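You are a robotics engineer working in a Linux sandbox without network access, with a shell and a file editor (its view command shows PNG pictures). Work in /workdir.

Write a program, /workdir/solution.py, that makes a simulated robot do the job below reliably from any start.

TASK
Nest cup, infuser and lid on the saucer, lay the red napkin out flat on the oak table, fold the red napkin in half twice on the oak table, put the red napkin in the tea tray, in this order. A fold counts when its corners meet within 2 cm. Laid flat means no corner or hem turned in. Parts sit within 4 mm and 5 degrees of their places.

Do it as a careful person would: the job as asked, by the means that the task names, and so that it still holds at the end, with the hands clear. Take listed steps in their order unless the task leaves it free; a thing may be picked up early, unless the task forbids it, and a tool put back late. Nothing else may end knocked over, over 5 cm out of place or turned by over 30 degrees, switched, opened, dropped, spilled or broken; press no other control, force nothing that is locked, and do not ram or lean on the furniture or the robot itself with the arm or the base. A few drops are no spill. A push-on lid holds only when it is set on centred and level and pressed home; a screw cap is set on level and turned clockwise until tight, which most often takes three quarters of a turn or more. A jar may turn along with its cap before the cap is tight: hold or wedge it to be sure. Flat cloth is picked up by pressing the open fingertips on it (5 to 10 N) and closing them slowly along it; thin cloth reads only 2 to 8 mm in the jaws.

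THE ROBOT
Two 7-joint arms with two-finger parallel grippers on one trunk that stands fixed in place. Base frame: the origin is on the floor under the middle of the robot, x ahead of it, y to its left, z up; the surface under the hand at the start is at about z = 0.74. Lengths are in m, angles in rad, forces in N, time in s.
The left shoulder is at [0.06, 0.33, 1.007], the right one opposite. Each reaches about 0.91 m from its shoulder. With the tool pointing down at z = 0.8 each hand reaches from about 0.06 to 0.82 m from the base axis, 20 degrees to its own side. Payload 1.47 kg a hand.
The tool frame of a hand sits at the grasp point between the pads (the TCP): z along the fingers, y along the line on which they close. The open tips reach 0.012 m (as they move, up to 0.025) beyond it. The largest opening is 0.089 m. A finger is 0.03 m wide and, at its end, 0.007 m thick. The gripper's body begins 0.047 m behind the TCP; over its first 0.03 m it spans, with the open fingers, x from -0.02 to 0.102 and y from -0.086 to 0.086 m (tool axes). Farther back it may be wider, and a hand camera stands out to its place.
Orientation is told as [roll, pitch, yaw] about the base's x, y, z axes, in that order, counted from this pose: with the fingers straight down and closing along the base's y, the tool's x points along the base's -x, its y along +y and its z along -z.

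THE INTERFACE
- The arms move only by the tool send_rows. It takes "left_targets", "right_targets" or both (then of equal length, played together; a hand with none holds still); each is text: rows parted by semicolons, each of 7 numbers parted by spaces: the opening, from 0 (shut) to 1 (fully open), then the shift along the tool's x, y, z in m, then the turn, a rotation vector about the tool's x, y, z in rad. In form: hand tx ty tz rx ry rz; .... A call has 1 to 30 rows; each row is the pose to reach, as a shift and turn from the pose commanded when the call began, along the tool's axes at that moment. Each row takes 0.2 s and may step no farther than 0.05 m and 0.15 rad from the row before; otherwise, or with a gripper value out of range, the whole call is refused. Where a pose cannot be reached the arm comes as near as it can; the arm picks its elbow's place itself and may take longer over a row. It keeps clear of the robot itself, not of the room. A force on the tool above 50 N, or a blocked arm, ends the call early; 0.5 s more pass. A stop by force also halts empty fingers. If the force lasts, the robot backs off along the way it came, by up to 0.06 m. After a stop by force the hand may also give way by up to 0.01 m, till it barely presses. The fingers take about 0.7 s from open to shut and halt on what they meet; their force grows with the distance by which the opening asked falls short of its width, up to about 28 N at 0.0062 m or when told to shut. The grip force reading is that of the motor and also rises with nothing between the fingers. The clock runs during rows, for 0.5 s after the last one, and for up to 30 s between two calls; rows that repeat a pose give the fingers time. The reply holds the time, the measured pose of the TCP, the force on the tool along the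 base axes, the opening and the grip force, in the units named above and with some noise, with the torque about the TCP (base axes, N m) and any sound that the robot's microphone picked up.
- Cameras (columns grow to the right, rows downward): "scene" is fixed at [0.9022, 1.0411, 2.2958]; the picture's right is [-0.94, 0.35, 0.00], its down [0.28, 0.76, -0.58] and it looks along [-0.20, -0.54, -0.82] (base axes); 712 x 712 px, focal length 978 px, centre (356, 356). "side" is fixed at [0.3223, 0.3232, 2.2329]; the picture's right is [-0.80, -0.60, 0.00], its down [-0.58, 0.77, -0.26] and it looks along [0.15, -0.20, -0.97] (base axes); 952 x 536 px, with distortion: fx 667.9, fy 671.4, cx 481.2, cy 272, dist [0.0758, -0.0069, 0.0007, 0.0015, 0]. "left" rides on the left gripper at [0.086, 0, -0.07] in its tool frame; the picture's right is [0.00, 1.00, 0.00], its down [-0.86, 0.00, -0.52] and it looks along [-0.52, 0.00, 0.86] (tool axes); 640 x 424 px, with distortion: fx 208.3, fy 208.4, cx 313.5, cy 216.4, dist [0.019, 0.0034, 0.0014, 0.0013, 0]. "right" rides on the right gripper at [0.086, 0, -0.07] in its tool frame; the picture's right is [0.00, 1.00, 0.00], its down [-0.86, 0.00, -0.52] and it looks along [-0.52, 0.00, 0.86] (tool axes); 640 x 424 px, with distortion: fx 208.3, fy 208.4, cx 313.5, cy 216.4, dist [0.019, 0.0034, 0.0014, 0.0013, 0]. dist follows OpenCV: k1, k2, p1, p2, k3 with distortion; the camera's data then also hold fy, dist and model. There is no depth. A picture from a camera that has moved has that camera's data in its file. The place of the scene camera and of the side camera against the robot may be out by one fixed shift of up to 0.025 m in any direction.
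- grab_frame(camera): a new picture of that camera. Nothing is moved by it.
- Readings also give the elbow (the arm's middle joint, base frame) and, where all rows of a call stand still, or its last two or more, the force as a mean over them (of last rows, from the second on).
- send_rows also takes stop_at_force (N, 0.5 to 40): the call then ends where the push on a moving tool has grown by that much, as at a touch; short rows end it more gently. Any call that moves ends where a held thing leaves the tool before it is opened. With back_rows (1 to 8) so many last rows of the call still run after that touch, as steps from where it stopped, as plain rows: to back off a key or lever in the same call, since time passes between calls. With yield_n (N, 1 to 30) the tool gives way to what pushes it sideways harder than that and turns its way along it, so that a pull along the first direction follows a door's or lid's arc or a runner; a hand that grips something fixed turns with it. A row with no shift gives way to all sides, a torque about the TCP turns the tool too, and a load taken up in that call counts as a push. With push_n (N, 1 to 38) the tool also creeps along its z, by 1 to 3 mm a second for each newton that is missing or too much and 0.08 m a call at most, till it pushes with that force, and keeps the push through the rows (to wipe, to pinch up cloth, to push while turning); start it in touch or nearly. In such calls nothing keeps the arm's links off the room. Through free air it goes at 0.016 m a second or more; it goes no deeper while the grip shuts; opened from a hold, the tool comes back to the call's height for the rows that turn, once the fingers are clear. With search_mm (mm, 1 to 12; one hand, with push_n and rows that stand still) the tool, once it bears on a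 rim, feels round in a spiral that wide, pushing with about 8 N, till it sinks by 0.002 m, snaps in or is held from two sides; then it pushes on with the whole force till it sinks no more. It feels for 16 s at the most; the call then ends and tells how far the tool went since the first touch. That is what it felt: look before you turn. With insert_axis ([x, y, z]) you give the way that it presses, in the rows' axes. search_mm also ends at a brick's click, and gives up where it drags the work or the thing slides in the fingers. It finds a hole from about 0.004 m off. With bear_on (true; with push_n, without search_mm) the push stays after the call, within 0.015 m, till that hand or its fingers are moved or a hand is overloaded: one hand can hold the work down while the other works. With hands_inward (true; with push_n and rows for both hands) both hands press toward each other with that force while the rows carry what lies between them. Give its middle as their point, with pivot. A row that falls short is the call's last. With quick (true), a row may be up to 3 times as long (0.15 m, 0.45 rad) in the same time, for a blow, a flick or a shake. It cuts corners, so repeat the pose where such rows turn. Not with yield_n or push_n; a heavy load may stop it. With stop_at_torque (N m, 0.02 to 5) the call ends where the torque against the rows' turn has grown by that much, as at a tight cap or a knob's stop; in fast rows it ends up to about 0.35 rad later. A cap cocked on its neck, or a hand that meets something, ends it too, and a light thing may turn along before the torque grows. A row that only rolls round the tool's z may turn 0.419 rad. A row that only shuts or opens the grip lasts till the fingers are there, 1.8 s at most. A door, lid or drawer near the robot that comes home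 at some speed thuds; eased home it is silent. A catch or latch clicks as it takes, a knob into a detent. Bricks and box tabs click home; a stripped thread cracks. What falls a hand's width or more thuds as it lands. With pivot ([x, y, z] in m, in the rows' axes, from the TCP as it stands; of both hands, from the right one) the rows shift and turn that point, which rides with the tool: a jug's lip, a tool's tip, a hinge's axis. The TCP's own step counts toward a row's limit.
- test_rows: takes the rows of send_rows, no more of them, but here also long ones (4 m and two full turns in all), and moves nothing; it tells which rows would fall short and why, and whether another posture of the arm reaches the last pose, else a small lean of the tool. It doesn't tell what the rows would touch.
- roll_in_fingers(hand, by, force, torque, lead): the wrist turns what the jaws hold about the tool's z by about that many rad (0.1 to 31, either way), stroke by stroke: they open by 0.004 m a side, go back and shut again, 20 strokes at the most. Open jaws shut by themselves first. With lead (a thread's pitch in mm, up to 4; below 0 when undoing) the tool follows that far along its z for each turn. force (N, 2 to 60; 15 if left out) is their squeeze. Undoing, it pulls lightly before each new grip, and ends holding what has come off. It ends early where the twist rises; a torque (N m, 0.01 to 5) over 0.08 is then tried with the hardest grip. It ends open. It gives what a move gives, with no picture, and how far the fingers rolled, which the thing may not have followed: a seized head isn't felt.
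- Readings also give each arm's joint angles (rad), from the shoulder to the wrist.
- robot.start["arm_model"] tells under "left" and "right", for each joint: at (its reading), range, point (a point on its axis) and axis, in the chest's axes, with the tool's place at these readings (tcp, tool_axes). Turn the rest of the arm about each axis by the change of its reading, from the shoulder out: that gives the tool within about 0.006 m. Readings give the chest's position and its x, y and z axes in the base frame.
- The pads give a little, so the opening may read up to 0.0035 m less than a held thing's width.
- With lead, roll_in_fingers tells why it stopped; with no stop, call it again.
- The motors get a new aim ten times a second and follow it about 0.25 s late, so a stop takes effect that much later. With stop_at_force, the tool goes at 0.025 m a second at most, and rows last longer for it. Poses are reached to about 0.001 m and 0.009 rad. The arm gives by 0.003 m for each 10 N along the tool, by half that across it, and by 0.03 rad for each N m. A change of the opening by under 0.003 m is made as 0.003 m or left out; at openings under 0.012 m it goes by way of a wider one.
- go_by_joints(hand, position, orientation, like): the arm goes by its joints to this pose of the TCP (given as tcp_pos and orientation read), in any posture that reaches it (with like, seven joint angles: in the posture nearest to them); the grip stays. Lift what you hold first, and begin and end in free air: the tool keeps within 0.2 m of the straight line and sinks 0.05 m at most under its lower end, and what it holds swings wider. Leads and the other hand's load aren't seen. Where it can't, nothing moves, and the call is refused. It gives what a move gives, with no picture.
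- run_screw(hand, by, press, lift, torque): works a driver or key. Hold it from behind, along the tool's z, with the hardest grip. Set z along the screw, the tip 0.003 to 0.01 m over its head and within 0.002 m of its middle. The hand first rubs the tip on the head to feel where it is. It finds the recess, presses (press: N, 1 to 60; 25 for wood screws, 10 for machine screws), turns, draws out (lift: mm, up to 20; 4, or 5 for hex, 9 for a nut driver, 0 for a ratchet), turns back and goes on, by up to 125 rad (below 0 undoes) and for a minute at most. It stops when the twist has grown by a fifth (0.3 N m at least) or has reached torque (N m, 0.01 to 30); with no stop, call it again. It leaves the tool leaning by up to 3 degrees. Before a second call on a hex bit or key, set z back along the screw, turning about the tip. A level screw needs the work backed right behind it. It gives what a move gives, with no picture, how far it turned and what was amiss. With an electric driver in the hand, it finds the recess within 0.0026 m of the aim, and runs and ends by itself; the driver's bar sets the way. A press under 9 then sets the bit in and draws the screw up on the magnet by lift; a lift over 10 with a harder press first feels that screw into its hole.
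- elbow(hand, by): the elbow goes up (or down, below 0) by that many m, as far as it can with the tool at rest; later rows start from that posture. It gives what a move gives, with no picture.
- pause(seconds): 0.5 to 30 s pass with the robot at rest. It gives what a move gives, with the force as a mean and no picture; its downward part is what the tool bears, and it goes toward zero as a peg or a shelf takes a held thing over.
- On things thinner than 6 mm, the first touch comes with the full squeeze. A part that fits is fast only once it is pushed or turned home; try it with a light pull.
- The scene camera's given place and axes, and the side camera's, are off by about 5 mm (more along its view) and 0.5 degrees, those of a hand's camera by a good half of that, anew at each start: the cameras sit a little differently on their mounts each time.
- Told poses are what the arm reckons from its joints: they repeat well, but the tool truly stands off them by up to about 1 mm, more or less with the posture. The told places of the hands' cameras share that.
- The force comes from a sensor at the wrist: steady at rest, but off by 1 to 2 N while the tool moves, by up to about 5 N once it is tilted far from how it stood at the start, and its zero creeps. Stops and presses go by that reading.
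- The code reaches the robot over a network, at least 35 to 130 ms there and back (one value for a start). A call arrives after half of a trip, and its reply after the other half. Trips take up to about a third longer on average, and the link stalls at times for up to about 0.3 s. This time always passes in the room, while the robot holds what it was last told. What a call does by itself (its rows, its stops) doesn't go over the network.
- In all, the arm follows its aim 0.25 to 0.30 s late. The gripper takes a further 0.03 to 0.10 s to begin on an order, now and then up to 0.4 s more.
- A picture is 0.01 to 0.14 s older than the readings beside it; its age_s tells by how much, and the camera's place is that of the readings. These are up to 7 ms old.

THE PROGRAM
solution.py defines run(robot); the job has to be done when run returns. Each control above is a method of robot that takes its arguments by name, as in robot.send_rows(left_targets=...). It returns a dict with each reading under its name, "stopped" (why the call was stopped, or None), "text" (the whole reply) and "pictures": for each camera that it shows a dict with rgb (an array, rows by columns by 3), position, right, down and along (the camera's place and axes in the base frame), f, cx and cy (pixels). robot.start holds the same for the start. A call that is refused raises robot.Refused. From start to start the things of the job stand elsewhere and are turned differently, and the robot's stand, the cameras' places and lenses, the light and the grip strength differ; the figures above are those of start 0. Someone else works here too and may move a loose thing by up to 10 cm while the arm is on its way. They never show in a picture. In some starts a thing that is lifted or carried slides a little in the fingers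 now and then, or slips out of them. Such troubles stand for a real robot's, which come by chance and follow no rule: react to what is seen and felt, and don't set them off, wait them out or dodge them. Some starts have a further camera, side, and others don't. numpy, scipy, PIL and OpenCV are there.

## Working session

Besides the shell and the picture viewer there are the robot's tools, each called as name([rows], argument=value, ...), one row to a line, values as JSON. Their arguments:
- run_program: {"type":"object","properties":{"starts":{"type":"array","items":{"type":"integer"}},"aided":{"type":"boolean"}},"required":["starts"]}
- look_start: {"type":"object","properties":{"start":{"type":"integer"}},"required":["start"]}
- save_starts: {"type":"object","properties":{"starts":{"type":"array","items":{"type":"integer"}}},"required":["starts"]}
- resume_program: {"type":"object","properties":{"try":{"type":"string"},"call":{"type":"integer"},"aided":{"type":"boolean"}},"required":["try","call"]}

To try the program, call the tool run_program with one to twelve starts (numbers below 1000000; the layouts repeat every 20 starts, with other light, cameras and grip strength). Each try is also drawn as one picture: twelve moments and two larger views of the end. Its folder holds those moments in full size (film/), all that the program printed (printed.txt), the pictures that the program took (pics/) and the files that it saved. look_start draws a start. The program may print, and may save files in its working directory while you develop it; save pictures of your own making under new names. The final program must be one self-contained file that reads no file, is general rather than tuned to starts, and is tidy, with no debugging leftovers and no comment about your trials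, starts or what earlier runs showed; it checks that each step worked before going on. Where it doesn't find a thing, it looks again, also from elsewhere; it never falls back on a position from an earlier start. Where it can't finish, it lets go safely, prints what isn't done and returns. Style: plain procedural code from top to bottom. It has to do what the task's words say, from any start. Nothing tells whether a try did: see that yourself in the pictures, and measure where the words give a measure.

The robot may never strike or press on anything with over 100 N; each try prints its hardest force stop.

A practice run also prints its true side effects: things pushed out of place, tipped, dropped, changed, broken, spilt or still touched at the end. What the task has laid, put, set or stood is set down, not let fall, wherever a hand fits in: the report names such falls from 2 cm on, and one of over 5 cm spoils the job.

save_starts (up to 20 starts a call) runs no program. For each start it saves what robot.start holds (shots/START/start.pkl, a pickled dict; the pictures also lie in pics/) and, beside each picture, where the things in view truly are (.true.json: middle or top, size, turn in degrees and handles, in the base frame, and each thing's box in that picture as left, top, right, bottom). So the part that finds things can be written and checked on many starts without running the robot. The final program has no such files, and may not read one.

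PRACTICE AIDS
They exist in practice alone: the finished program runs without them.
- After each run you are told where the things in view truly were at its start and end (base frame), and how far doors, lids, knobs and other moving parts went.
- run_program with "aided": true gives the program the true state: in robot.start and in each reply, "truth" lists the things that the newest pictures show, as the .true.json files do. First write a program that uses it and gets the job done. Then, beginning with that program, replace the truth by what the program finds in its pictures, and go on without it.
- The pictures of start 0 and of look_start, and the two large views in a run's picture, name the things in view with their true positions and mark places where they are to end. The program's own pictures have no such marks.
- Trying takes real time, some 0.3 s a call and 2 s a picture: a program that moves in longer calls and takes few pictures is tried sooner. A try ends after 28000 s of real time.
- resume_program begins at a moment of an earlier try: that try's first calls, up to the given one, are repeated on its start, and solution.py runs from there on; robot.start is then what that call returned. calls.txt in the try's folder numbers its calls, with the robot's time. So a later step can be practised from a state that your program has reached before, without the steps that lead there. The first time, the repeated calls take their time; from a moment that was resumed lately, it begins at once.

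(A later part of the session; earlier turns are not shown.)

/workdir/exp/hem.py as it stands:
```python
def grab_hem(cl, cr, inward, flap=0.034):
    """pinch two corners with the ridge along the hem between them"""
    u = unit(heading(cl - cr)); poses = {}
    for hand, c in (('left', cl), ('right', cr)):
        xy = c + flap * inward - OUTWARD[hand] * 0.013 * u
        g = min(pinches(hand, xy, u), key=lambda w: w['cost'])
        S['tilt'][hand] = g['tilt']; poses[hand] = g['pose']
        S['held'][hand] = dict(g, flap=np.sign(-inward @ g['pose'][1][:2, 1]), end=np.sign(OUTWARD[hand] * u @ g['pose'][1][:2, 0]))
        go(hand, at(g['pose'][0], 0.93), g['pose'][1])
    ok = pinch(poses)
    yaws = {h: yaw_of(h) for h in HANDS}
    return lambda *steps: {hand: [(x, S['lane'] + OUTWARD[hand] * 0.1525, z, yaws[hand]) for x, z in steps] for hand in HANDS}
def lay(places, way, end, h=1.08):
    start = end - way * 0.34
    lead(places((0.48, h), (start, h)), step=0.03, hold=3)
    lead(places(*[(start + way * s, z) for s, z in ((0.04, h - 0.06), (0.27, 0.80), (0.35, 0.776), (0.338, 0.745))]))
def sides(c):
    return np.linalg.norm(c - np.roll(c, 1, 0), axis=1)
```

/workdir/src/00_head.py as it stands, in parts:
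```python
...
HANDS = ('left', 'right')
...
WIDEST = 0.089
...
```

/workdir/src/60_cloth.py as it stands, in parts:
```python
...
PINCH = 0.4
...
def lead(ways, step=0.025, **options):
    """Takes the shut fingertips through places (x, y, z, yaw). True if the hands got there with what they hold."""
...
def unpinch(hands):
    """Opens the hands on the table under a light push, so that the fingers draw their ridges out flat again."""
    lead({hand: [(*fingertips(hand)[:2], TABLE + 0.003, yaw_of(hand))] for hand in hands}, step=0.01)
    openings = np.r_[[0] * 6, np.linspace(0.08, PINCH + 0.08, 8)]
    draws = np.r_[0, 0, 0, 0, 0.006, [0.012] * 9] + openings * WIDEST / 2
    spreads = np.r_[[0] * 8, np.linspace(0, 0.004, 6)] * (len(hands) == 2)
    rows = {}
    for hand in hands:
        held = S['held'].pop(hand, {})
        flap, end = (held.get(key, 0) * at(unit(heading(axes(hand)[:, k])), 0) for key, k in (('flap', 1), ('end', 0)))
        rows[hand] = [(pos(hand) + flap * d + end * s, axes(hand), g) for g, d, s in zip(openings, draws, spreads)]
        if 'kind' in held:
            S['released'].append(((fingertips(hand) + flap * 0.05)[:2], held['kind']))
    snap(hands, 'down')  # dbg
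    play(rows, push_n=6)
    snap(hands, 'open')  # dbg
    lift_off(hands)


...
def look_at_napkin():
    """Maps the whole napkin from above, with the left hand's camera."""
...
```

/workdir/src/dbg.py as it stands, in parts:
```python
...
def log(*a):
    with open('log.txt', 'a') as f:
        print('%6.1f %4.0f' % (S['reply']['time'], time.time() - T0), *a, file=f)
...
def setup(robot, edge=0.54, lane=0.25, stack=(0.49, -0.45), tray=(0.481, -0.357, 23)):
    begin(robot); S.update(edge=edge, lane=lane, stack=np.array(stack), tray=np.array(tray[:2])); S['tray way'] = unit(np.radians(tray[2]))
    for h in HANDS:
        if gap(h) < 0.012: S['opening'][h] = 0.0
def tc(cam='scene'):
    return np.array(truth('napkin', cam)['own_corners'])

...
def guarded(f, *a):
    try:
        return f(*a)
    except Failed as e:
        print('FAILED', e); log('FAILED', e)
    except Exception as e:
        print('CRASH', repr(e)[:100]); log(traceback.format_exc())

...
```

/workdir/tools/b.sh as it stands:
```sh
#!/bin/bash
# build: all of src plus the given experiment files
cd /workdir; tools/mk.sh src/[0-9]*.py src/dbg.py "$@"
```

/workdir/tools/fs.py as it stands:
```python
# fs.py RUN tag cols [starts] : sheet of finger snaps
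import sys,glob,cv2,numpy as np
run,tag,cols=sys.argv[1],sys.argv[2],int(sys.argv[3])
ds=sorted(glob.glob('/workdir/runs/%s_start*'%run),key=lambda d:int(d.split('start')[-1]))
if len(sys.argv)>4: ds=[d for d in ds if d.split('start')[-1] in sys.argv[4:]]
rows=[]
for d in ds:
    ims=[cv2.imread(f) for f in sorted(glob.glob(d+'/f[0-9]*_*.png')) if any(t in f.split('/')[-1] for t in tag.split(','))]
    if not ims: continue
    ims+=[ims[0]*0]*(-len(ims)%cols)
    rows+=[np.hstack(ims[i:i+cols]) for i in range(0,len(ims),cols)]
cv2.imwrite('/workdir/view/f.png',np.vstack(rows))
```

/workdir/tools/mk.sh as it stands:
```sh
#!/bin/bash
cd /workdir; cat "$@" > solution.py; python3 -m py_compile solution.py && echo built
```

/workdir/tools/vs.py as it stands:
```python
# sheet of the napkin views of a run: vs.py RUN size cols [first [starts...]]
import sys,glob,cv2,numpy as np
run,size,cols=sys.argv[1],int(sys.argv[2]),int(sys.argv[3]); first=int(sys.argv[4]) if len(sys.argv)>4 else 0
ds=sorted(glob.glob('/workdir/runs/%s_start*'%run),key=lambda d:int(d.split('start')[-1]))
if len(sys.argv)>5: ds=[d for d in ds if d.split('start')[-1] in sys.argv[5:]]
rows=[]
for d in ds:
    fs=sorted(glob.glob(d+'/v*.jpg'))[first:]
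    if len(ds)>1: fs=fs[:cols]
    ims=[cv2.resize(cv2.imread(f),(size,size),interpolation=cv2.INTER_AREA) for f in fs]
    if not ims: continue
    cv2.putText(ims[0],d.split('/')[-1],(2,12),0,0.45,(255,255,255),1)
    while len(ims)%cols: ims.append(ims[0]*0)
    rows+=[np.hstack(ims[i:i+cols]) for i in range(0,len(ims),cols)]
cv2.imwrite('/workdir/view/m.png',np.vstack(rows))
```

View /workdir/view/m.png

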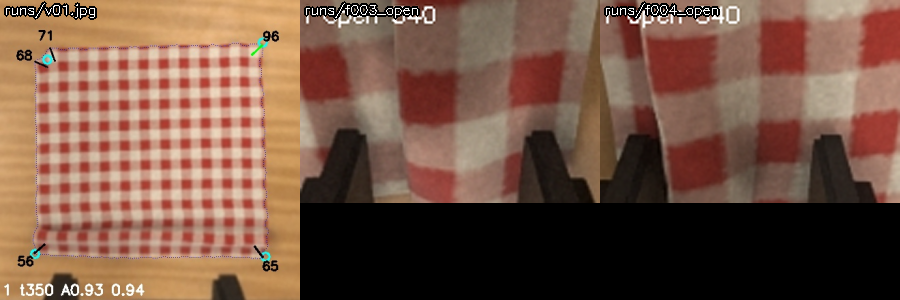

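```bash
cd /workdir && python3 - <<'E'
s=open('src/60_cloth.py').read()
s=s.replace("np.r_[[0] * 6, np.linspace(0.08, PINCH + 0.08, 8)]","np.r_[[0] * 4, np.linspace(0.08, PINCH + 0.08, 8)]")
s=s.replace("np.r_[0, 0, 0, 0, 0.006, [0.012] * 9] + openings * WIDEST / 2","openings * WIDEST / 2")
s=s.replace("np.r_[[0] * 8, np.linspace(0, 0.004, 6)]","np.r_[[0] * 6, np.linspace(0, 0.003, 6)]")
open('src/60_cloth.py','w').write(s)
s=open('exp/hem.py').read()
s=s.replace("start = end - way * 0.34","start = end - way * 0.355").replace("((0.04, h - 0.06), (0.27, 0.80), (0.35, 0.776), (0.338, 0.745))]))","((0.04, h - 0.06), (0.26, 0.80), (0.325, 0.776))]))\n    lead(places(*[(start + way * s, z) for s, z in ((0.322, 0.745), (0.355, 0.744))]), step=0.008)")
open('exp/hem.py','w').write(s)
E
cat > exp/c7.py <<'E'
def job(robot):
    setup(robot, 0.39, 0.1, (0.336, -0.42))
    for k in range(4):
        c = tc(); log(sides(c))
        places = grab_hem(c[2][:2], c[1][:2], np.array([1.0, 0]))
        lead(places((0.33, 0.9)))
        lay(places, -1, 0.33); unpinch(HANDS)
        look_at_napkin()
    log(sides(tc()))
def run(robot):
    guarded(job, robot)
E
tools/b.sh exp/hem.py exp/c7.py
```

```text
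built
```

resume_program(try="047_start2", call=140, aided=true)

```text
start 2: the program ran to its end; ended at 491 s after 95 calls; force stops 0; side effects: none; picture: runs/056_start2/film.png
truly, at the start (base frame, m): green cup middle [0.485, -0.415, 0.783], turned -157.0 degrees; steel infuser middle [0.441, -0.314, 0.777], turned -157.0 degrees; green lid middle [0.555, -0.325, 0.761], turned -157.0 degrees; red napkin middle [0.663, 0.242, 0.758], its own corners [[0.692, 0.284, 0.741], [0.76, 0.246, 0.742], [0.719, 0.116, 0.741], [0.548, 0.272, 0.745]], 32% lying open; oak table top [0.624, -0.235, 0.74], turned 90.0 degrees; tea tray top [0.481, -0.357, 0.746], turned 23.0 degrees; tea tray middle [0.481, -0.357, 0.751], turned 23.0 degrees; saucer middle [0.336, -0.42, 0.752], turned -157.0 degrees
truly, at the end (base frame, m): green cup middle [0.485, -0.415, 0.783], turned -157.0 degrees; steel infuser middle [0.441, -0.314, 0.777], turned -157.0 degrees; green lid middle [0.555, -0.325, 0.761], turned -157.0 degrees; red napkin middle [0.449, 0.097, 0.741], its own corners [[0.615, -0.072, 0.748], [0.28, -0.068, 0.741], [0.281, 0.268, 0.741], [0.6, 0.246, 0.741]], 100% lying open; oak table top [0.624, -0.235, 0.74], turned 90.0 degrees; tea tray top [0.481, -0.357, 0.746], turned 23.0 degrees; tea tray middle [0.481, -0.357, 0.751], turned 23.0 degrees; saucer middle [0.336, -0.42, 0.752], turned -157.0 degrees
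```

```bash
cd /workdir && grep -v TRUE runs/056_start2/log.txt | cut -c1-170; python3 tools/vs.py 056 280 4; python3 tools/fs.py 056 down,open 8; python3 - <<'E'
import cv2,numpy as np
a,b=cv2.imread('view/m.png'),cv2.imread('view/f.png'); cv2.imwrite('view/m.png',np.vstack([a,b]))
E
```

```text
 278.8    1 [0.3172 0.3332 0.3351 0.3181]
 302.7   57    pinched [0.0024, 0.0024]
 331.4  139 [0.3184 0.3361 0.334  0.3197]
 351.1  189    pinched [0.0021, 0.0021]
 378.5  282 [0.3184 0.3351 0.335  0.3198]
 402.7  334    pinched [0.0021, 0.0021]
 430.3  419 [0.3184 0.3341 0.334  0.3197]
 463.0  495    pinched [0.0021, 0.0021]
 490.1  587 [0.3184 0.3351 0.336  0.3198]
```

View /workdir/view/m.png

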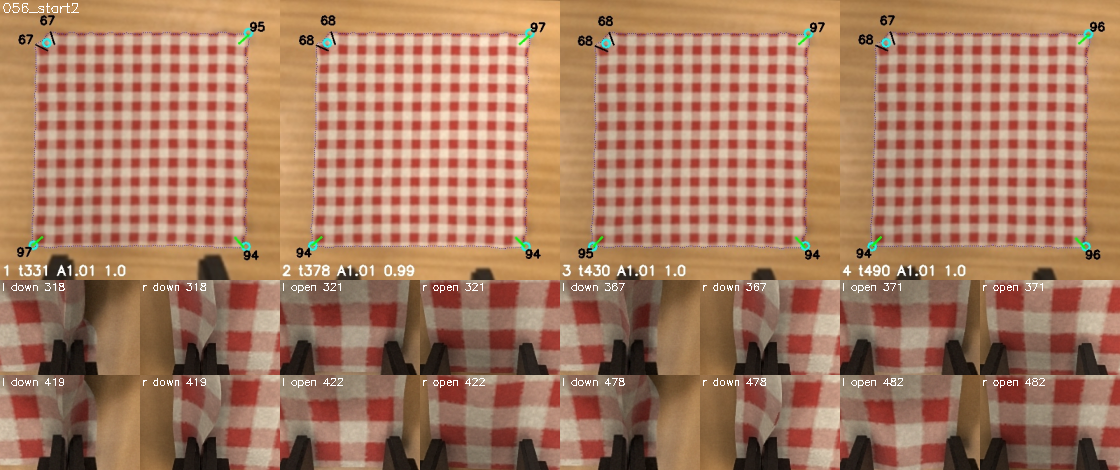

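```bash
cd /workdir; ls src exp tools; wc -l src/*.py; cat src/00_head.py src/10_move.py src/20_cam.py
```

```text
exp:
c1.py
c2.py
c3.py
c4.py
c5.py
c6.py
c7.py
d1.py
e1.py
e2.py
e3.py
e4.py
e5.py
e6.py
e7.py
e8.py
f1.py
f2.py
f3.py
f4.py
f5.py
f6.py
f7.py
f8.py
f9.py
film.py
g1.py
g2.py
g3.py
g4.py
h1.py
h2.py
h3.py
h4.py
h5.py
hem.py
n1.py
p1.py
p2.py
peek.py
t1.py
util.py

src:
00_head.py
10_move.py
20_cam.py
25_survey.py
30_see_tea.py
35_see_cloth.py
50_survey.py
55_tea.py
60_cloth.py
65_flatten.py
90_run.py
dbg.py

tools:
b.sh
cl.py
cr.sh
crop.py
fs.py
kin.py
last.sh
layouts.py
lg.sh
mk.sh
mont.py
ov.py
pick.py
pl.py
rings.py
t_survey.py
t_tea.py
top.py
vs.py
   25 src/00_head.py
  111 src/10_move.py
   24 src/20_cam.py
   33 src/25_survey.py
   82 src/30_see_tea.py
  119 src/35_see_cloth.py
   60 src/50_survey.py
  154 src/55_tea.py
  236 src/60_cloth.py
  149 src/65_flatten.py
    9 src/90_run.py
   63 src/dbg.py
 1065 total
"""Nests a tea set on its saucer, then spreads a napkin, folds it twice and lays it in the tray."""
import numpy as np
import cv2
from scipy.optimize import least_squares
from scipy.spatial.transform import Rotation

HANDS = ('left', 'right')
SHOULDER = {'left': np.array([0.06, 0.33]), 'right': np.array([0.06, -0.33])}
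DOWN = np.diag([-1.0, 1.0, -1.0])
UP = np.array([0.0, 0.0, 1.0])
WIDEST = 0.089
TIP = 0.0254
TABLE = 0.74
TRAY_FLOOR = TABLE + 0.006
TRAY_SIZE = np.array([0.46, 0.26])
SIDE = 0.333

# The robot, its last reply, the openings last asked for, and what has been measured so far.
S = {}


class Failed(Exception):
    """A step cannot be finished."""


# ---------------------------------------------------------------- moving

def wrap(angle):
    return (angle + np.pi) % (2 * np.pi) - np.pi


def unit(angle):
    return np.array([np.cos(angle), np.sin(angle)])


def heading(v):
    return np.arctan2(v[1], v[0])


def at(xy, z):
    return np.array([xy[0], xy[1], z])


def tool(yaw=np.pi, lean=(0.0, 0.0)):
    """Tool axes: fingers down, turned by yaw, then leaning toward the level vector lean by its length."""
    return Rotation.from_rotvec([lean[1], -lean[0], 0]).as_matrix() @ Rotation.from_rotvec(yaw * UP).as_matrix() @ DOWN


def tip_reach(opening):
    """How far the fingertips stand out beyond the TCP."""
    return float(np.interp(opening, [0.3, 0.5, 0.7, 1.0], [TIP, 0.0236, 0.0207, 0.012]))


def pos(hand):
    return np.array(S['reply'][hand + '_tcp_pos'], float)


def axes(hand):
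    return Rotation.from_euler('xyz', S['reply'][hand + '_orientation']).as_matrix() @ DOWN


def gap(hand):
    return S['reply'][hand + '_finger_gap']


def rows_text(hand, rows):
    p0, R0 = pos(hand), axes(hand)
    lines = ([g, *(R0.T @ (p - p0)), *Rotation.from_matrix(R0.T @ R).as_rotvec()] for p, R, g in rows)
    return '; '.join(' '.join('%.5f' % v for v in line) for line in lines)


def play(paths, **options):
    """Plays rows (place, axes, opening) of one hand or both. True if they ran to their end."""
    n = max(len(rows) for rows in paths.values())
    paths = {hand: rows + rows[-1:] * (n - len(rows)) for hand, rows in paths.items()}
    for i in range(0, n, 30):
        targets = {hand + '_targets': rows_text(hand, rows[i:i + 30]) for hand, rows in paths.items()}
        reply = S['reply'] = S['robot'].send_rows(**targets, **options)
        for hand, rows in paths.items():
            S['opening'][hand] = rows[i:i + 30][-1][2]
        if reply['stopped'] or any('out of reach' in key for key in reply):
            log('   stop:', (reply['stopped'] or 'out of reach')[:70], {h: pos(h) for h in paths})  # dbg
            return False
    return True


def travel(ways, step=0.04, hold=0, opening=None, **options):
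    """Takes the hands through their poses (place, axes) along straight lines, in step with each other."""
    rows = {hand: [(pos(hand), axes(hand), S['opening'][hand] if opening is None else opening)] for hand in ways}
    for poses in zip(*ways.values()):
        legs = {}
        for hand, (p1, R1) in zip(ways, poses):
            p0, R0, g = rows[hand][-1]
            legs[hand] = (p0, R0, g, p1 - p0, Rotation.from_matrix(R0.T @ R1).as_rotvec())
        n = int(max(max(np.linalg.norm(d) / step, np.linalg.norm(w) / 0.13) for *_, d, w in legs.values())) + 1
        for hand, (p0, R0, g, d, w) in legs.items():
            rows[hand] += [(p0 + d * k / n, R0 @ Rotation.from_rotvec(w * k / n).as_matrix(), g) for k in range(1, n + 1)]
    return play({hand: r[1:] + r[-1:] * hold for hand, r in rows.items()}, **options)


def move(hand, *places, R=None, **options):
    return travel({hand: [(p, axes(hand) if R is None else R) for p in places]}, **options)


def grip(hands, *openings):
    return play({hand: [(pos(hand), axes(hand), g) for g in openings] for hand in hands})


def touch_down(hand, depth, force=3):
    """Lowers the hand by depth at the most. True if it met something."""
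    move(hand, pos(hand) - depth * UP, step=0.004, stop_at_force=force)
    return bool(S['reply']['stopped'])


def jump(hand, p, R):
    """Goes to a pose through free air, ending with the elbow up. True if the arm got there."""
    side = 1 if hand == 'right' else -1
    swing = side * heading((p - 0.25 * R[:, 2])[:2] - SHOULDER[hand])
    yaw = heading([R[1, 1] - R[0, 0], -R[0, 1] - R[1, 0]])
    like = [swing, 0.3, 0, 1.7, 0, 1.2, wrap(swing + np.pi - side * yaw)]
    try:
        S['reply'] = S['robot'].go_by_joints(hand=hand, position=[float(v) for v in p], like=[float(v) for v in like],
                                             orientation=Rotation.from_matrix(R @ DOWN).as_euler('xyz').tolist())
    except S['robot'].Refused as e:
        log('   jump refused', hand, p, yaw, str(e)[:80])  # dbg
        return False
    return np.linalg.norm(pos(hand) - p) < 0.01


def look(hand):
    """A picture of the hand's camera, with its place corrected."""
    pic = dict(S['robot'].grab_frame(camera=hand)['pictures'][hand])
    pic['position'] = pic['position'] + axes(hand) @ S['shift'][hand]
    save(hand, pic)  # dbg
    return pic


# ---------------------------------------------------------------- cameras

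def project(pic, pts):
    """Pixels of points given in the base frame, and their depth."""
    d = np.asarray(pts, float) - pic['position']
    z = d @ pic['along']
    zs = np.maximum(z, 1e-3)
    x, y = d @ pic['right'] / zs, d @ pic['down'] / zs
    k1, k2, p1, p2, k3 = pic.get('dist', np.zeros(5))
    r2 = np.minimum(x * x + y * y, 9.0)
    k = 1 + r2 * (k1 + r2 * (k2 + r2 * k3))
    u = (x * k + 2 * p1 * x * y + p2 * (r2 + 2 * x * x)) * pic['f'] + pic['cx']
    v = (y * k + p1 * (r2 + 2 * y * y) + 2 * p2 * x * y) * pic.get('fy', pic['f']) + pic['cy']
    return np.stack([u, v], -1), z


def topview(pic, corner, size, res, z, image=None):
    """The picture as a map of the level plane at z: rows run along x, columns along y."""
    X, Y = np.meshgrid(corner[0] + res * np.arange(size[0]), corner[1] + res * np.arange(size[1]), indexing='ij')
    uv, depth = project(pic, np.stack([X, Y, np.full_like(X, z)], -1))
    uv = uv.astype(np.float32)
    uv[depth < 0.01] = -10
    return cv2.remap(pic['rgb'] if image is None else image, uv[..., 0], uv[..., 1], cv2.INTER_LINEAR)
```

```bash
cd /workdir; cat src/60_cloth.py src/65_flatten.py
```

```text
# ---------------------------------------------------------------- handling cloth

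# Balls (x, y, z in tool axes, radius) that cover a hand and its wrist.
HAND_BALLS = np.array([[0, 0, 0, 0.03], [0, 0.05, -0.07, 0.04], [0, -0.05, -0.07, 0.04], [0.075, 0, -0.075, 0.04],
                       [0, 0, -0.13, 0.06], [0, 0, -0.2, 0.06], [0, 0, -0.27, 0.08]])
HOVER = np.array([0.035, 0.0, 0.08])
PINCH = 0.4


def in_reach(hand, p, R, margin=0.0):
    """Whether the arm is long enough for a pose."""
    arm = p - 0.247 * R[:, 2] - at(SHOULDER[hand], 1.007)
    axial = arm @ R[:, 2]
    return np.hypot(np.sqrt(arm @ arm - axial ** 2) - 0.076, axial) < 0.635 - margin


def wrist_turn(hand, xy, yaw):
    """How far a hand with this yaw is turned from the middle of its wrist's range."""
    return wrap(yaw - np.pi - heading(xy[:2] - SHOULDER[hand]))


def balls(p, R):
    return np.c_[p + HAND_BALLS[:, :3] @ R.T, HAND_BALLS[:, 3]]


def room(a, b):
    return (np.linalg.norm(a[:, None, :3] - b[:, :3], axis=-1) - a[:, None, 3] - b[:, 3]).min()


def tea_room(p, R):
    return room(balls(p, R), np.array([[*S['stack'], z, r] for z, r in ((0.76, 0.045), (0.80, 0.035), (0.83, 0.035))]))


def tray_room(xy):
    """How far a place is outside the tray's rim."""
    d = np.asarray(xy[:2]) - S['tray']
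    over = np.abs([d @ S['tray way'], d @ (S['tray way'][::-1] * [-1, 1])]) - TRAY_SIZE / 2
    return np.linalg.norm(np.maximum(over, 0)) + min(over.max(), 0)


def tips_at(hand, tip, yaw, tilt=0.0):
    """The pose with the low edge of the shut fingertips at a place, leaning outward if the reach needs it."""
    out = unit(heading(tip[:2] - SHOULDER[hand]))
    for lean in np.arange(0, 1.3, 0.02):
        R = tool(yaw, unit(yaw) * tilt + out * lean)
        p = tip - R @ [0.014 * np.sign(tilt), 0, TIP]
        if in_reach(hand, p, R, 0.008):
            break
    return p + 0.01 * np.sin(lean) * UP, R


def fingertips(hand):
    return pos(hand) + axes(hand) @ [0.014 * np.sign(S['tilt'][hand]), 0, TIP]


def yaw_of(hand):
    R = axes(hand)
    return heading([R[1, 1] - R[0, 0], -R[0, 1] - R[1, 0]])


def lead(ways, step=0.025, **options):
    """Takes the shut fingertips through places (x, y, z, yaw). True if the hands got there with what they hold."""
    poses = {}
    for hand, way in ways.items():
        way = np.array([[*fingertips(hand), yaw_of(hand)], *way])
        way[:, 3] = [wrist_turn(hand, w, w[3]) for w in way]
        fine = np.concatenate([np.linspace(a, b, 3)[1:] for a, b in zip(way, way[1:])])
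        poses[hand] = [tips_at(hand, w[:3], w[3] + np.pi + heading(w[:2] - SHOULDER[hand]), S['tilt'][hand]) for w in fine]
    return travel(poses, step=step, **options)


def stands(hand, xy, yaw, tilt):
    """Whether a hand can put its fingertips on the table there. Its pose, or None."""
    R = tool(yaw, unit(yaw) * tilt)
    p = at(xy, TABLE) - R @ [0.014 * np.sign(tilt), 0, TIP]
    if abs(wrist_turn(hand, xy, yaw)) < 2.5 and in_reach(hand, p + 0.02 * UP, R, 0.004):
        if tea_room(p, R) > 0.01 and tea_room(p - R @ HOVER, R) > 0 and abs(tray_room(xy) + 0.006) > 0.045:
            return p, R


def pinches(hand, xy, ridge, cost=0.0, goal=None, turn=0.0):
    """The ways in which a hand can pinch up a ridge at xy, and, if given, set it down turned at goal."""
    ways = []
    for yaw in heading(ridge) + np.array([0, np.pi]):
        for tilt in (0, -0.2, -0.35, 0.2, -0.5, 0.35, -0.65):
            pose = stands(hand, xy, yaw, tilt)
            if pose:
                twist = abs(wrist_turn(hand, xy, yaw))
                misfit = goal is not None and not (stands(hand, goal, yaw + turn, tilt) and abs(wrist_turn(hand, xy, yaw) + turn) < 3.1)
                ways.append({'cost': cost + 0.5 * abs(tilt) + 0.08 * twist + 0.6 * misfit, 'pose': pose, 'xy': xy, 'yaw': yaw, 'tilt': tilt})
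                if not misfit:
                    break
    return ways


def keep_apart(left, right):
    """Whether the hands, and the arms as seen from above, keep clear of each other at two poses."""
    arms = [np.linspace(SHOULDER[hand], (p - 0.247 * R[:, 2])[:2], 12) for hand, (p, R) in zip(HANDS, (left, right))]
    return (np.linalg.norm(arms[0][:, None] - arms[1], axis=-1).min() > 0.13
            and all(room(*(balls(p - R @ back, R) for p, R in (left, right))) > 0.02 for back in (HOVER, 0 * HOVER)))


def pinch_pair(left, right):
    """The best two of the hands' pinches that keep clear of each other, or None."""
    pairs = sorted(((a, b) for a in left for b in right), key=lambda pair: pair[0]['cost'] + pair[1]['cost'])
    return next(({'left': a, 'right': b} for a, b in pairs if keep_apart(a['pose'], b['pose'])), None)


def holds(hand):
    return gap(hand) > 0.001


def hover(hand, grasp):
    """Brings the hand over a pinch, with the place in its camera's view."""
    p, R = grasp['pose']
    p = p - R @ HOVER
    if pos(hand)[2] > 0.9:
        go(hand, *tips_at(hand, at(p, 0.91), grasp['yaw'], grasp['tilt']))
    S['tilt'][hand] = grasp['tilt']
    return move(hand, p, R=R, opening=PINCH)


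def pinch(poses, opening=PINCH, push=7):
    """Presses the open fingertips on the cloth and shuts them slowly. True if every hand holds cloth."""
    rise = (tip_reach(opening) - TIP + 0.003) * UP
    travel({hand: [(p + rise + 0.03 * UP, R), (p + rise, R)] for hand, (p, R) in poses.items()}, step=0.02, opening=opening)
    play({hand: [(pos(hand), axes(hand), opening)] * 5 for hand in poses}, push_n=push)
    openings = list(np.linspace(opening, 0.1, round((opening - 0.1) / 0.06) + 1)) + [0, 0]
    play({hand: [(pos(hand), axes(hand), g) for g in openings] for hand in poses}, push_n=push)
    travel({hand: [(pos(hand) + 0.012 * UP, axes(hand))] for hand in poses}, step=0.006)
    log('   pinched', [gap(h) for h in poses])  # dbg
    return all(holds(hand) for hand in poses)


def lift_off(hands):
    """Takes the open hands up from the cloth."""
    lead({hand: [(*fingertips(hand)[:2], z, yaw_of(hand)) for z in (fingertips(hand)[2] + 0.02, max(fingertips(hand)[2] + 0.03, 0.9))]
          for hand in hands}, step=0.04)


def unpinch(hands):
    """Opens the hands on the table under a light push, so that the fingers draw their ridges out flat again."""
    lead({hand: [(*fingertips(hand)[:2], TABLE + 0.003, yaw_of(hand))] for hand in hands}, step=0.01)
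    openings = np.r_[[0] * 4, np.linspace(0.08, PINCH + 0.08, 8)]
    draws = openings * WIDEST / 2
    spreads = np.r_[[0] * 6, np.linspace(0, 0.003, 6)] * (len(hands) == 2)
    rows = {}
    for hand in hands:
        held = S['held'].pop(hand, {})
        flap, end = (held.get(key, 0) * at(unit(heading(axes(hand)[:, k])), 0) for key, k in (('flap', 1), ('end', 0)))
        rows[hand] = [(pos(hand) + flap * d + end * s, axes(hand), g) for g, d, s in zip(openings, draws, spreads)]
        if 'kind' in held:
            S['released'].append(((fingertips(hand) + flap * 0.05)[:2], held['kind']))
    snap(hands, 'down')  # dbg
    play(rows, push_n=6)
    snap(hands, 'open')  # dbg
    lift_off(hands)


def put_down():
    """Lays whatever the hands hold on the table, drawn out, and lets go."""
    for hand in HANDS:
        if S['opening'][hand] < 0.05 and not holds(hand):
            S['held'].pop(hand, None)
            grip([hand], PINCH)
            lift_off([hand])
            park(hand)
    hands = [hand for hand in HANDS if S['opening'][hand] < 0.05]
    if len(hands) == 1 and fingertips(hands[0])[2] > 0.85:
        lay_in_line(hands[0])
    if hands:
        unpinch(hands)


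def lay_in_line(hand):
    """Lets the napkin hang from one hand and lays it out at full length, toward the robot's right."""
    far, near = np.array([0.70, S['lane'] + 0.07]), np.array([0.35, S['lane'] - 0.1])
    yaw = np.pi + heading(near - SHOULDER[hand]) + np.clip(wrist_turn(hand, fingertips(hand), yaw_of(hand)), -1.5, 1.5)
    lead({hand: [(*fingertips(hand)[:2], 1.0, yaw_of(hand)), (*far, 1.17, yaw)]}, step=0.04, hold=2)
    lead({hand: [(*near, TABLE + 0.02, yaw), (*near, TABLE + 0.008, yaw)]}, step=0.03)
    S['napkin'] = (far + near) / 2


def look_at_napkin():
    """Maps the whole napkin from above, with the left hand's camera."""
    park('right')
    middle, height = S.get('napkin', np.array([0.58, S['lane']])), 0.44
    for attempt in range(7):
        R = tool(np.pi, (0.22, 0))
        p = at(middle, TABLE + height) - R @ [0.086, 0, -0.07]
        while not in_reach('left', p, R):
            p[:2] -= 0.01 * unit(heading(p[:2] - SHOULDER['left']))
        go('left', p, R)
        view = map_cloth(look('left'), middle, 0.36)
        if view is None:
            middle = np.array([(0.45, 0.68)[attempt % 2], (S['edge'] - 0.2, 0.0, -0.15)[attempt // 2 % 3]])
            continue
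        middle = S['napkin'] = (view['outline'].min(0) + view['outline'].max(0)) / 2
        if view['whole'] or attempt > 2:
            view['tips'] = find_tips(view)
            for xy, kind in S['released']:
                tip = min(view['tips'], key=lambda t: np.linalg.norm(t['at'] - xy), default=None)
                if tip and np.linalg.norm(tip['at'] - xy) < 0.04 and tip['match'] < TRUE_CORNER:
                    tip.update(kind=kind, known=True)
            show(view)  # dbg
            return view
        height = 0.50
    raise Failed('the napkin is not found')


def pinch_tips(tips, grasps):
    """Pinches tips of the napkin, after a close look that they are still there."""
    aims = {}
    S['tried'] += [tip['at'] for tip in tips.values()]
    for hand, tip in tips.items():
        if not hover(hand, grasps[hand]):
            return False
        view = map_cloth(look(hand), tip['at'], 0.12)
        near = [t for t in find_tips(view) if np.linalg.norm(t['at'] - tip['at']) < 0.025] if view else []
        seen = max(near, key=lambda t: t['match'] - 10 * np.linalg.norm(t['at'] - tip['at']), default=tip)
        log('   close look', hand, len(near), (seen['at'] - tip['at']) * 1000, '%.2f %.2f' % (tip['match'], seen['match']))  # dbg
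        if not near and (view is None or tip['match'] > TRUE_CORNER or sample(view, 'mask', grasps[hand]['xy'][None])[0] < 0.5):
            return False
        p, R = grasps[hand]['pose']
        aims[hand] = (p + at(seen['at'] - tip['at'], 0), R)
    S['held'] = {hand: dict(grasps[hand], kind=tip['kind']) if is_corner(tip) else grasps[hand] for hand, tip in tips.items()}
    S['released'] = []
    if not pinch(aims):
        return False
    S['tried'] = []
    return True


def is_corner(tip):
    return tip['match'] > TRUE_CORNER or 'known' in tip

# ---------------------------------------------------------------- laying the napkin flat

NEAR_HEM = 0.30
INSET, FLAP = 0.013, 0.034
OUTWARD = {'left': 1, 'right': -1}


def choose_lane():
    """y of the middle of the free strip of table on which the napkin is worked."""
    way = S['tray way']
    sides = np.linspace(-0.5, 0.5, 21)
    tray = np.array([S['tray'] + a * TRAY_SIZE[0] * way + b * TRAY_SIZE[1] * np.array([-way[1], way[0]]) for a in sides for b in sides])
    S['tray side'] = tray[tray[:, 0] < 0.72, 1].max()
    S['lane'] = min(max(0.1, S['tray side'] + 0.25), (S['tray side'] + S['edge']) / 2)


def flat_corners(view):
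    """The napkin's corners (near right, far right, far left, near left) if it lies flat, else None."""
    tips = sorted(view['tips'], key=lambda t: -t['match'])[:4]
    if len(tips) < 4 or tips[3]['match'] < 0.65:
        return None
    tips.sort(key=lambda t: heading(t['at'] - view['middle']))
    corners = np.array([t['at'] for t in tips])
    sides = np.roll(corners, -1, 0) - corners
    lengths = np.linalg.norm(sides, axis=1)
    out = np.max([(view['outline'] - c) @ [s[1], -s[0]] / n for c, s, n in zip(corners, sides, lengths)], axis=0)
    log('   flat?', lengths, 'area %.4f' % view['area'], 'out %.4f %.4f' % (out.min(), out.max()), [round(t['match'], 2) for t in tips])  # dbg
    if lengths.min() > SIDE - 0.011 and np.abs(out).max() < 0.008 and view['area'] > 0.975 * SIDE ** 2 and min(t['match'] for t in tips) > 0.75:
        return corners


def tip_worth(tip):
    failures = sum(np.linalg.norm(tip['at'] - xy) < 0.02 for xy in S['tried'])
    return tip['match'] + is_corner(tip) + 0.3 * max(0.0, 1.9 - tip['angle']) - 0.8 * failures


def neighbours(a, b):
    """Whether two tips are true corners with one hem between them: their checks then differ."""
    return is_corner(a) and is_corner(b) and (a['kind'] - b['kind']) % 2 == 1


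def tip_pinches(hand, tip, toward, goal=None, then=None):
    """The ways to pinch a tip. The cloth rises best along its weave; the ridge should point toward the other hand."""
    if tip['match'] > TRUE_CORNER:
        u, v = sorted((unit(heading(tip['in']) + s * np.pi / 4) for s in (-1, 1)), key=lambda hem: -(hem @ toward))
        options = [(INSET * u + FLAP * v, u, -v, 0.0, INSET), (FLAP * u + INSET * v, v, -u, 0.6, FLAP + 0.017)]
    else:
        u = unit(heading(tip['in']) + np.clip(wrap(heading(toward) - heading(tip['in'])), -0.8, 0.8))
        options = [(0.028 * tip['in'], unit(tip['weave'] + k * np.pi / 2), -tip['in'], 0.2, 0.035) for k in (0, 1)]
        options += [(0.026 * tip['in'], tip['in'], np.zeros(2), 0.0 if tip['angle'] < 1.1 else 0.5, 0.03)]
    turn = 0.0 if then is None else wrap(heading(then) - heading(u))
    return [dict(way, turn=turn, inset=inset, flap=np.sign(flap @ way['pose'][1][:2, 1]), end=np.sign(-offset @ way['pose'][1][:2, 0]))
            for offset, ridge, flap, cost, inset in options for way in pinches(hand, tip['at'] + offset, ridge, cost, goal, turn)]


def stroke_of(view, left, right):
    """The way along x in which the hands lead the napkin with its face up, and the x at which they end."""
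    across = left['at'] - right['at']
    if (view['middle'] - right['at']) @ [across[1], -across[0]] > 0:
        return -1, NEAR_HEM + 0.05
    return 1, NEAR_HEM + SIDE - 0.045


def choose_tips(view):
    """The two tips that are best to lift the napkin by, and the pinches for them (None if out of reach)."""
    options = []
    tips = sorted(view['tips'], key=tip_worth)[-6:]
    for a in tips:
        for b in tips:
            apart = a['at'] - b['at']
            diagonal = is_corner(a) and is_corner(b) and not neighbours(a, b)
            if 0.12 < np.linalg.norm(apart) < SIDE + 0.012 and apart[1] > -0.3 * abs(apart[0]) and not diagonal:
                end = stroke_of(view, a, b)[1]
                grasps = pinch_pair(*(tip_pinches(hand, tip, -side * apart, np.array([end, S['lane'] + side * 0.15]), [0, -side])
                                      for hand, tip, side in (('left', a, 1), ('right', b, -1))))
                worth = tip_worth(a) + tip_worth(b) + neighbours(a, b) + min(np.linalg.norm(apart), 0.3) + 0.5 * apart[1]
                if grasps and neighbours(a, b):
                    worth += 2.0
                if grasps:
                    worth += 0.6 - 0.5 * (grasps['left']['cost'] + grasps['right']['cost'])
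                if grasps or (b['at'][0] > 0.5 and view['area'] < 0.8 * SIDE ** 2):
                    options.append((worth, a, b, grasps))
    if not options:
        return None, tips[-1], None
    return max(options, key=lambda option: option[0])[1:]


def drag(tip):
    """The left hand draws the napkin by a tip to where the right hand reaches it."""
    goal = np.array([0.38, S['lane'] - 0.11])
    ways = [way for side in (-1, 1) for way in tip_pinches('left', tip, unit(heading(tip['in']) + side * 0.7))]
    grasp = min(ways, key=lambda way: way['cost'], default=None)
    if grasp is None:
        raise Failed('the napkin is out of reach')
    if pinch_tips({'left': tip}, {'left': grasp}):
        start = fingertips('left')[:2]
        if np.linalg.norm(start - goal) > 0.2:
            turn = wrap(heading(start - goal) - heading(tip['in']))
            yaw = np.pi + heading(goal - SHOULDER['left']) + np.clip(wrist_turn('left', goal, grasp['yaw']) + turn, -2.4, 2.4)
            lead({'left': [(*start, TABLE + 0.05, grasp['yaw']), (*(0.85 * goal + 0.15 * start), TABLE + 0.04, yaw), (*goal, TABLE + 0.008, yaw)]})
            S['napkin'] = goal + [0.14, 0.11]
        else:
            lay_in_line('left')
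    put_down()


def spread_and_lay(view, left, right, grasps):
    """Lifts the napkin by two tips, draws them apart and lays it down in one long stroke."""
    if not pinch_tips({'left': left, 'right': right}, grasps):
        return put_down()
    way, end = stroke_of(view, left, right)
    yaws = {}
    for hand, grasp in grasps.items():
        spot = np.array([0.5, S['lane'] + OUTWARD[hand] * 0.15])
        yaws[hand] = np.pi + heading(spot - SHOULDER[hand]) + np.clip(wrist_turn(hand, spot, grasp['yaw']) + grasp['turn'], -2.5, 2.5)
    places = lambda half, *steps: {hand: [(x, S['lane'] + OUTWARD[hand] * half, z, yaws[hand]) for x, z in steps] for hand in HANDS}
    half = np.linalg.norm(fingertips('left') - fingertips('right')) / 2
    if neighbours(left, right):
        half = (SIDE - grasps['left']['inset'] - grasps['right']['inset']) / 2 - 0.001
    log('   lay', 'way', way, 'half %.3f' % half, [(round(wrap(g['yaw']), 1), g['tilt'], round(g['turn'], 1), round(g['inset'], 3)) for g in grasps.values()])  # dbg
    start = end - way * 0.34
    if not (lead({hand: [(*fingertips(hand)[:2], 0.9, grasps[hand]['yaw'])] for hand in HANDS}, step=0.04)
            and lead(places(half, (0.48, 1.09)), step=0.04)):
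        return put_down()
    if not neighbours(left, right) and half < 0.14:
        half = 0.14 if lead(places(0.14, (0.48, 1.09)), step=0.002, stop_at_force=2) else (fingertips('left') - fingertips('right'))[1] / 2 - 0.005
        log('   taut %.3f' % (2 * half), gap('left'), gap('right'))  # dbg
    if all(holds(hand) for hand in HANDS) and lead(places(half, (0.48, 1.09), (start, 1.08)), step=0.03, hold=3):
        snap(HANDS, 'hang')  # dbg
        lead(places(half, *[(start + way * s, z) for s, z in ((0.04, 1.02), (0.27, 0.80), (0.35, 0.776), (0.338, 0.745))]))
    S['napkin'] = np.array([0.48, S['lane']])
    put_down()


def lay_flat():
    """Lifts and lays the napkin till it lies flat. Its corners."""
    for _ in range(S.get('rounds', 14)):
        view = look_at_napkin()
        corners = flat_corners(view)
        if corners is not None:
            return corners
        left, right, grasps = choose_tips(view)
        log('pair' if grasps else 'drag', *[(t['at'], round(t['match'], 2), int(t['kind'])) for t in (left, right) if t])  # dbg
        if grasps:
            spread_and_lay(view, left, right, grasps)
        else:
            drag(right)
    raise Failed('the napkin does not lie flat')
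```

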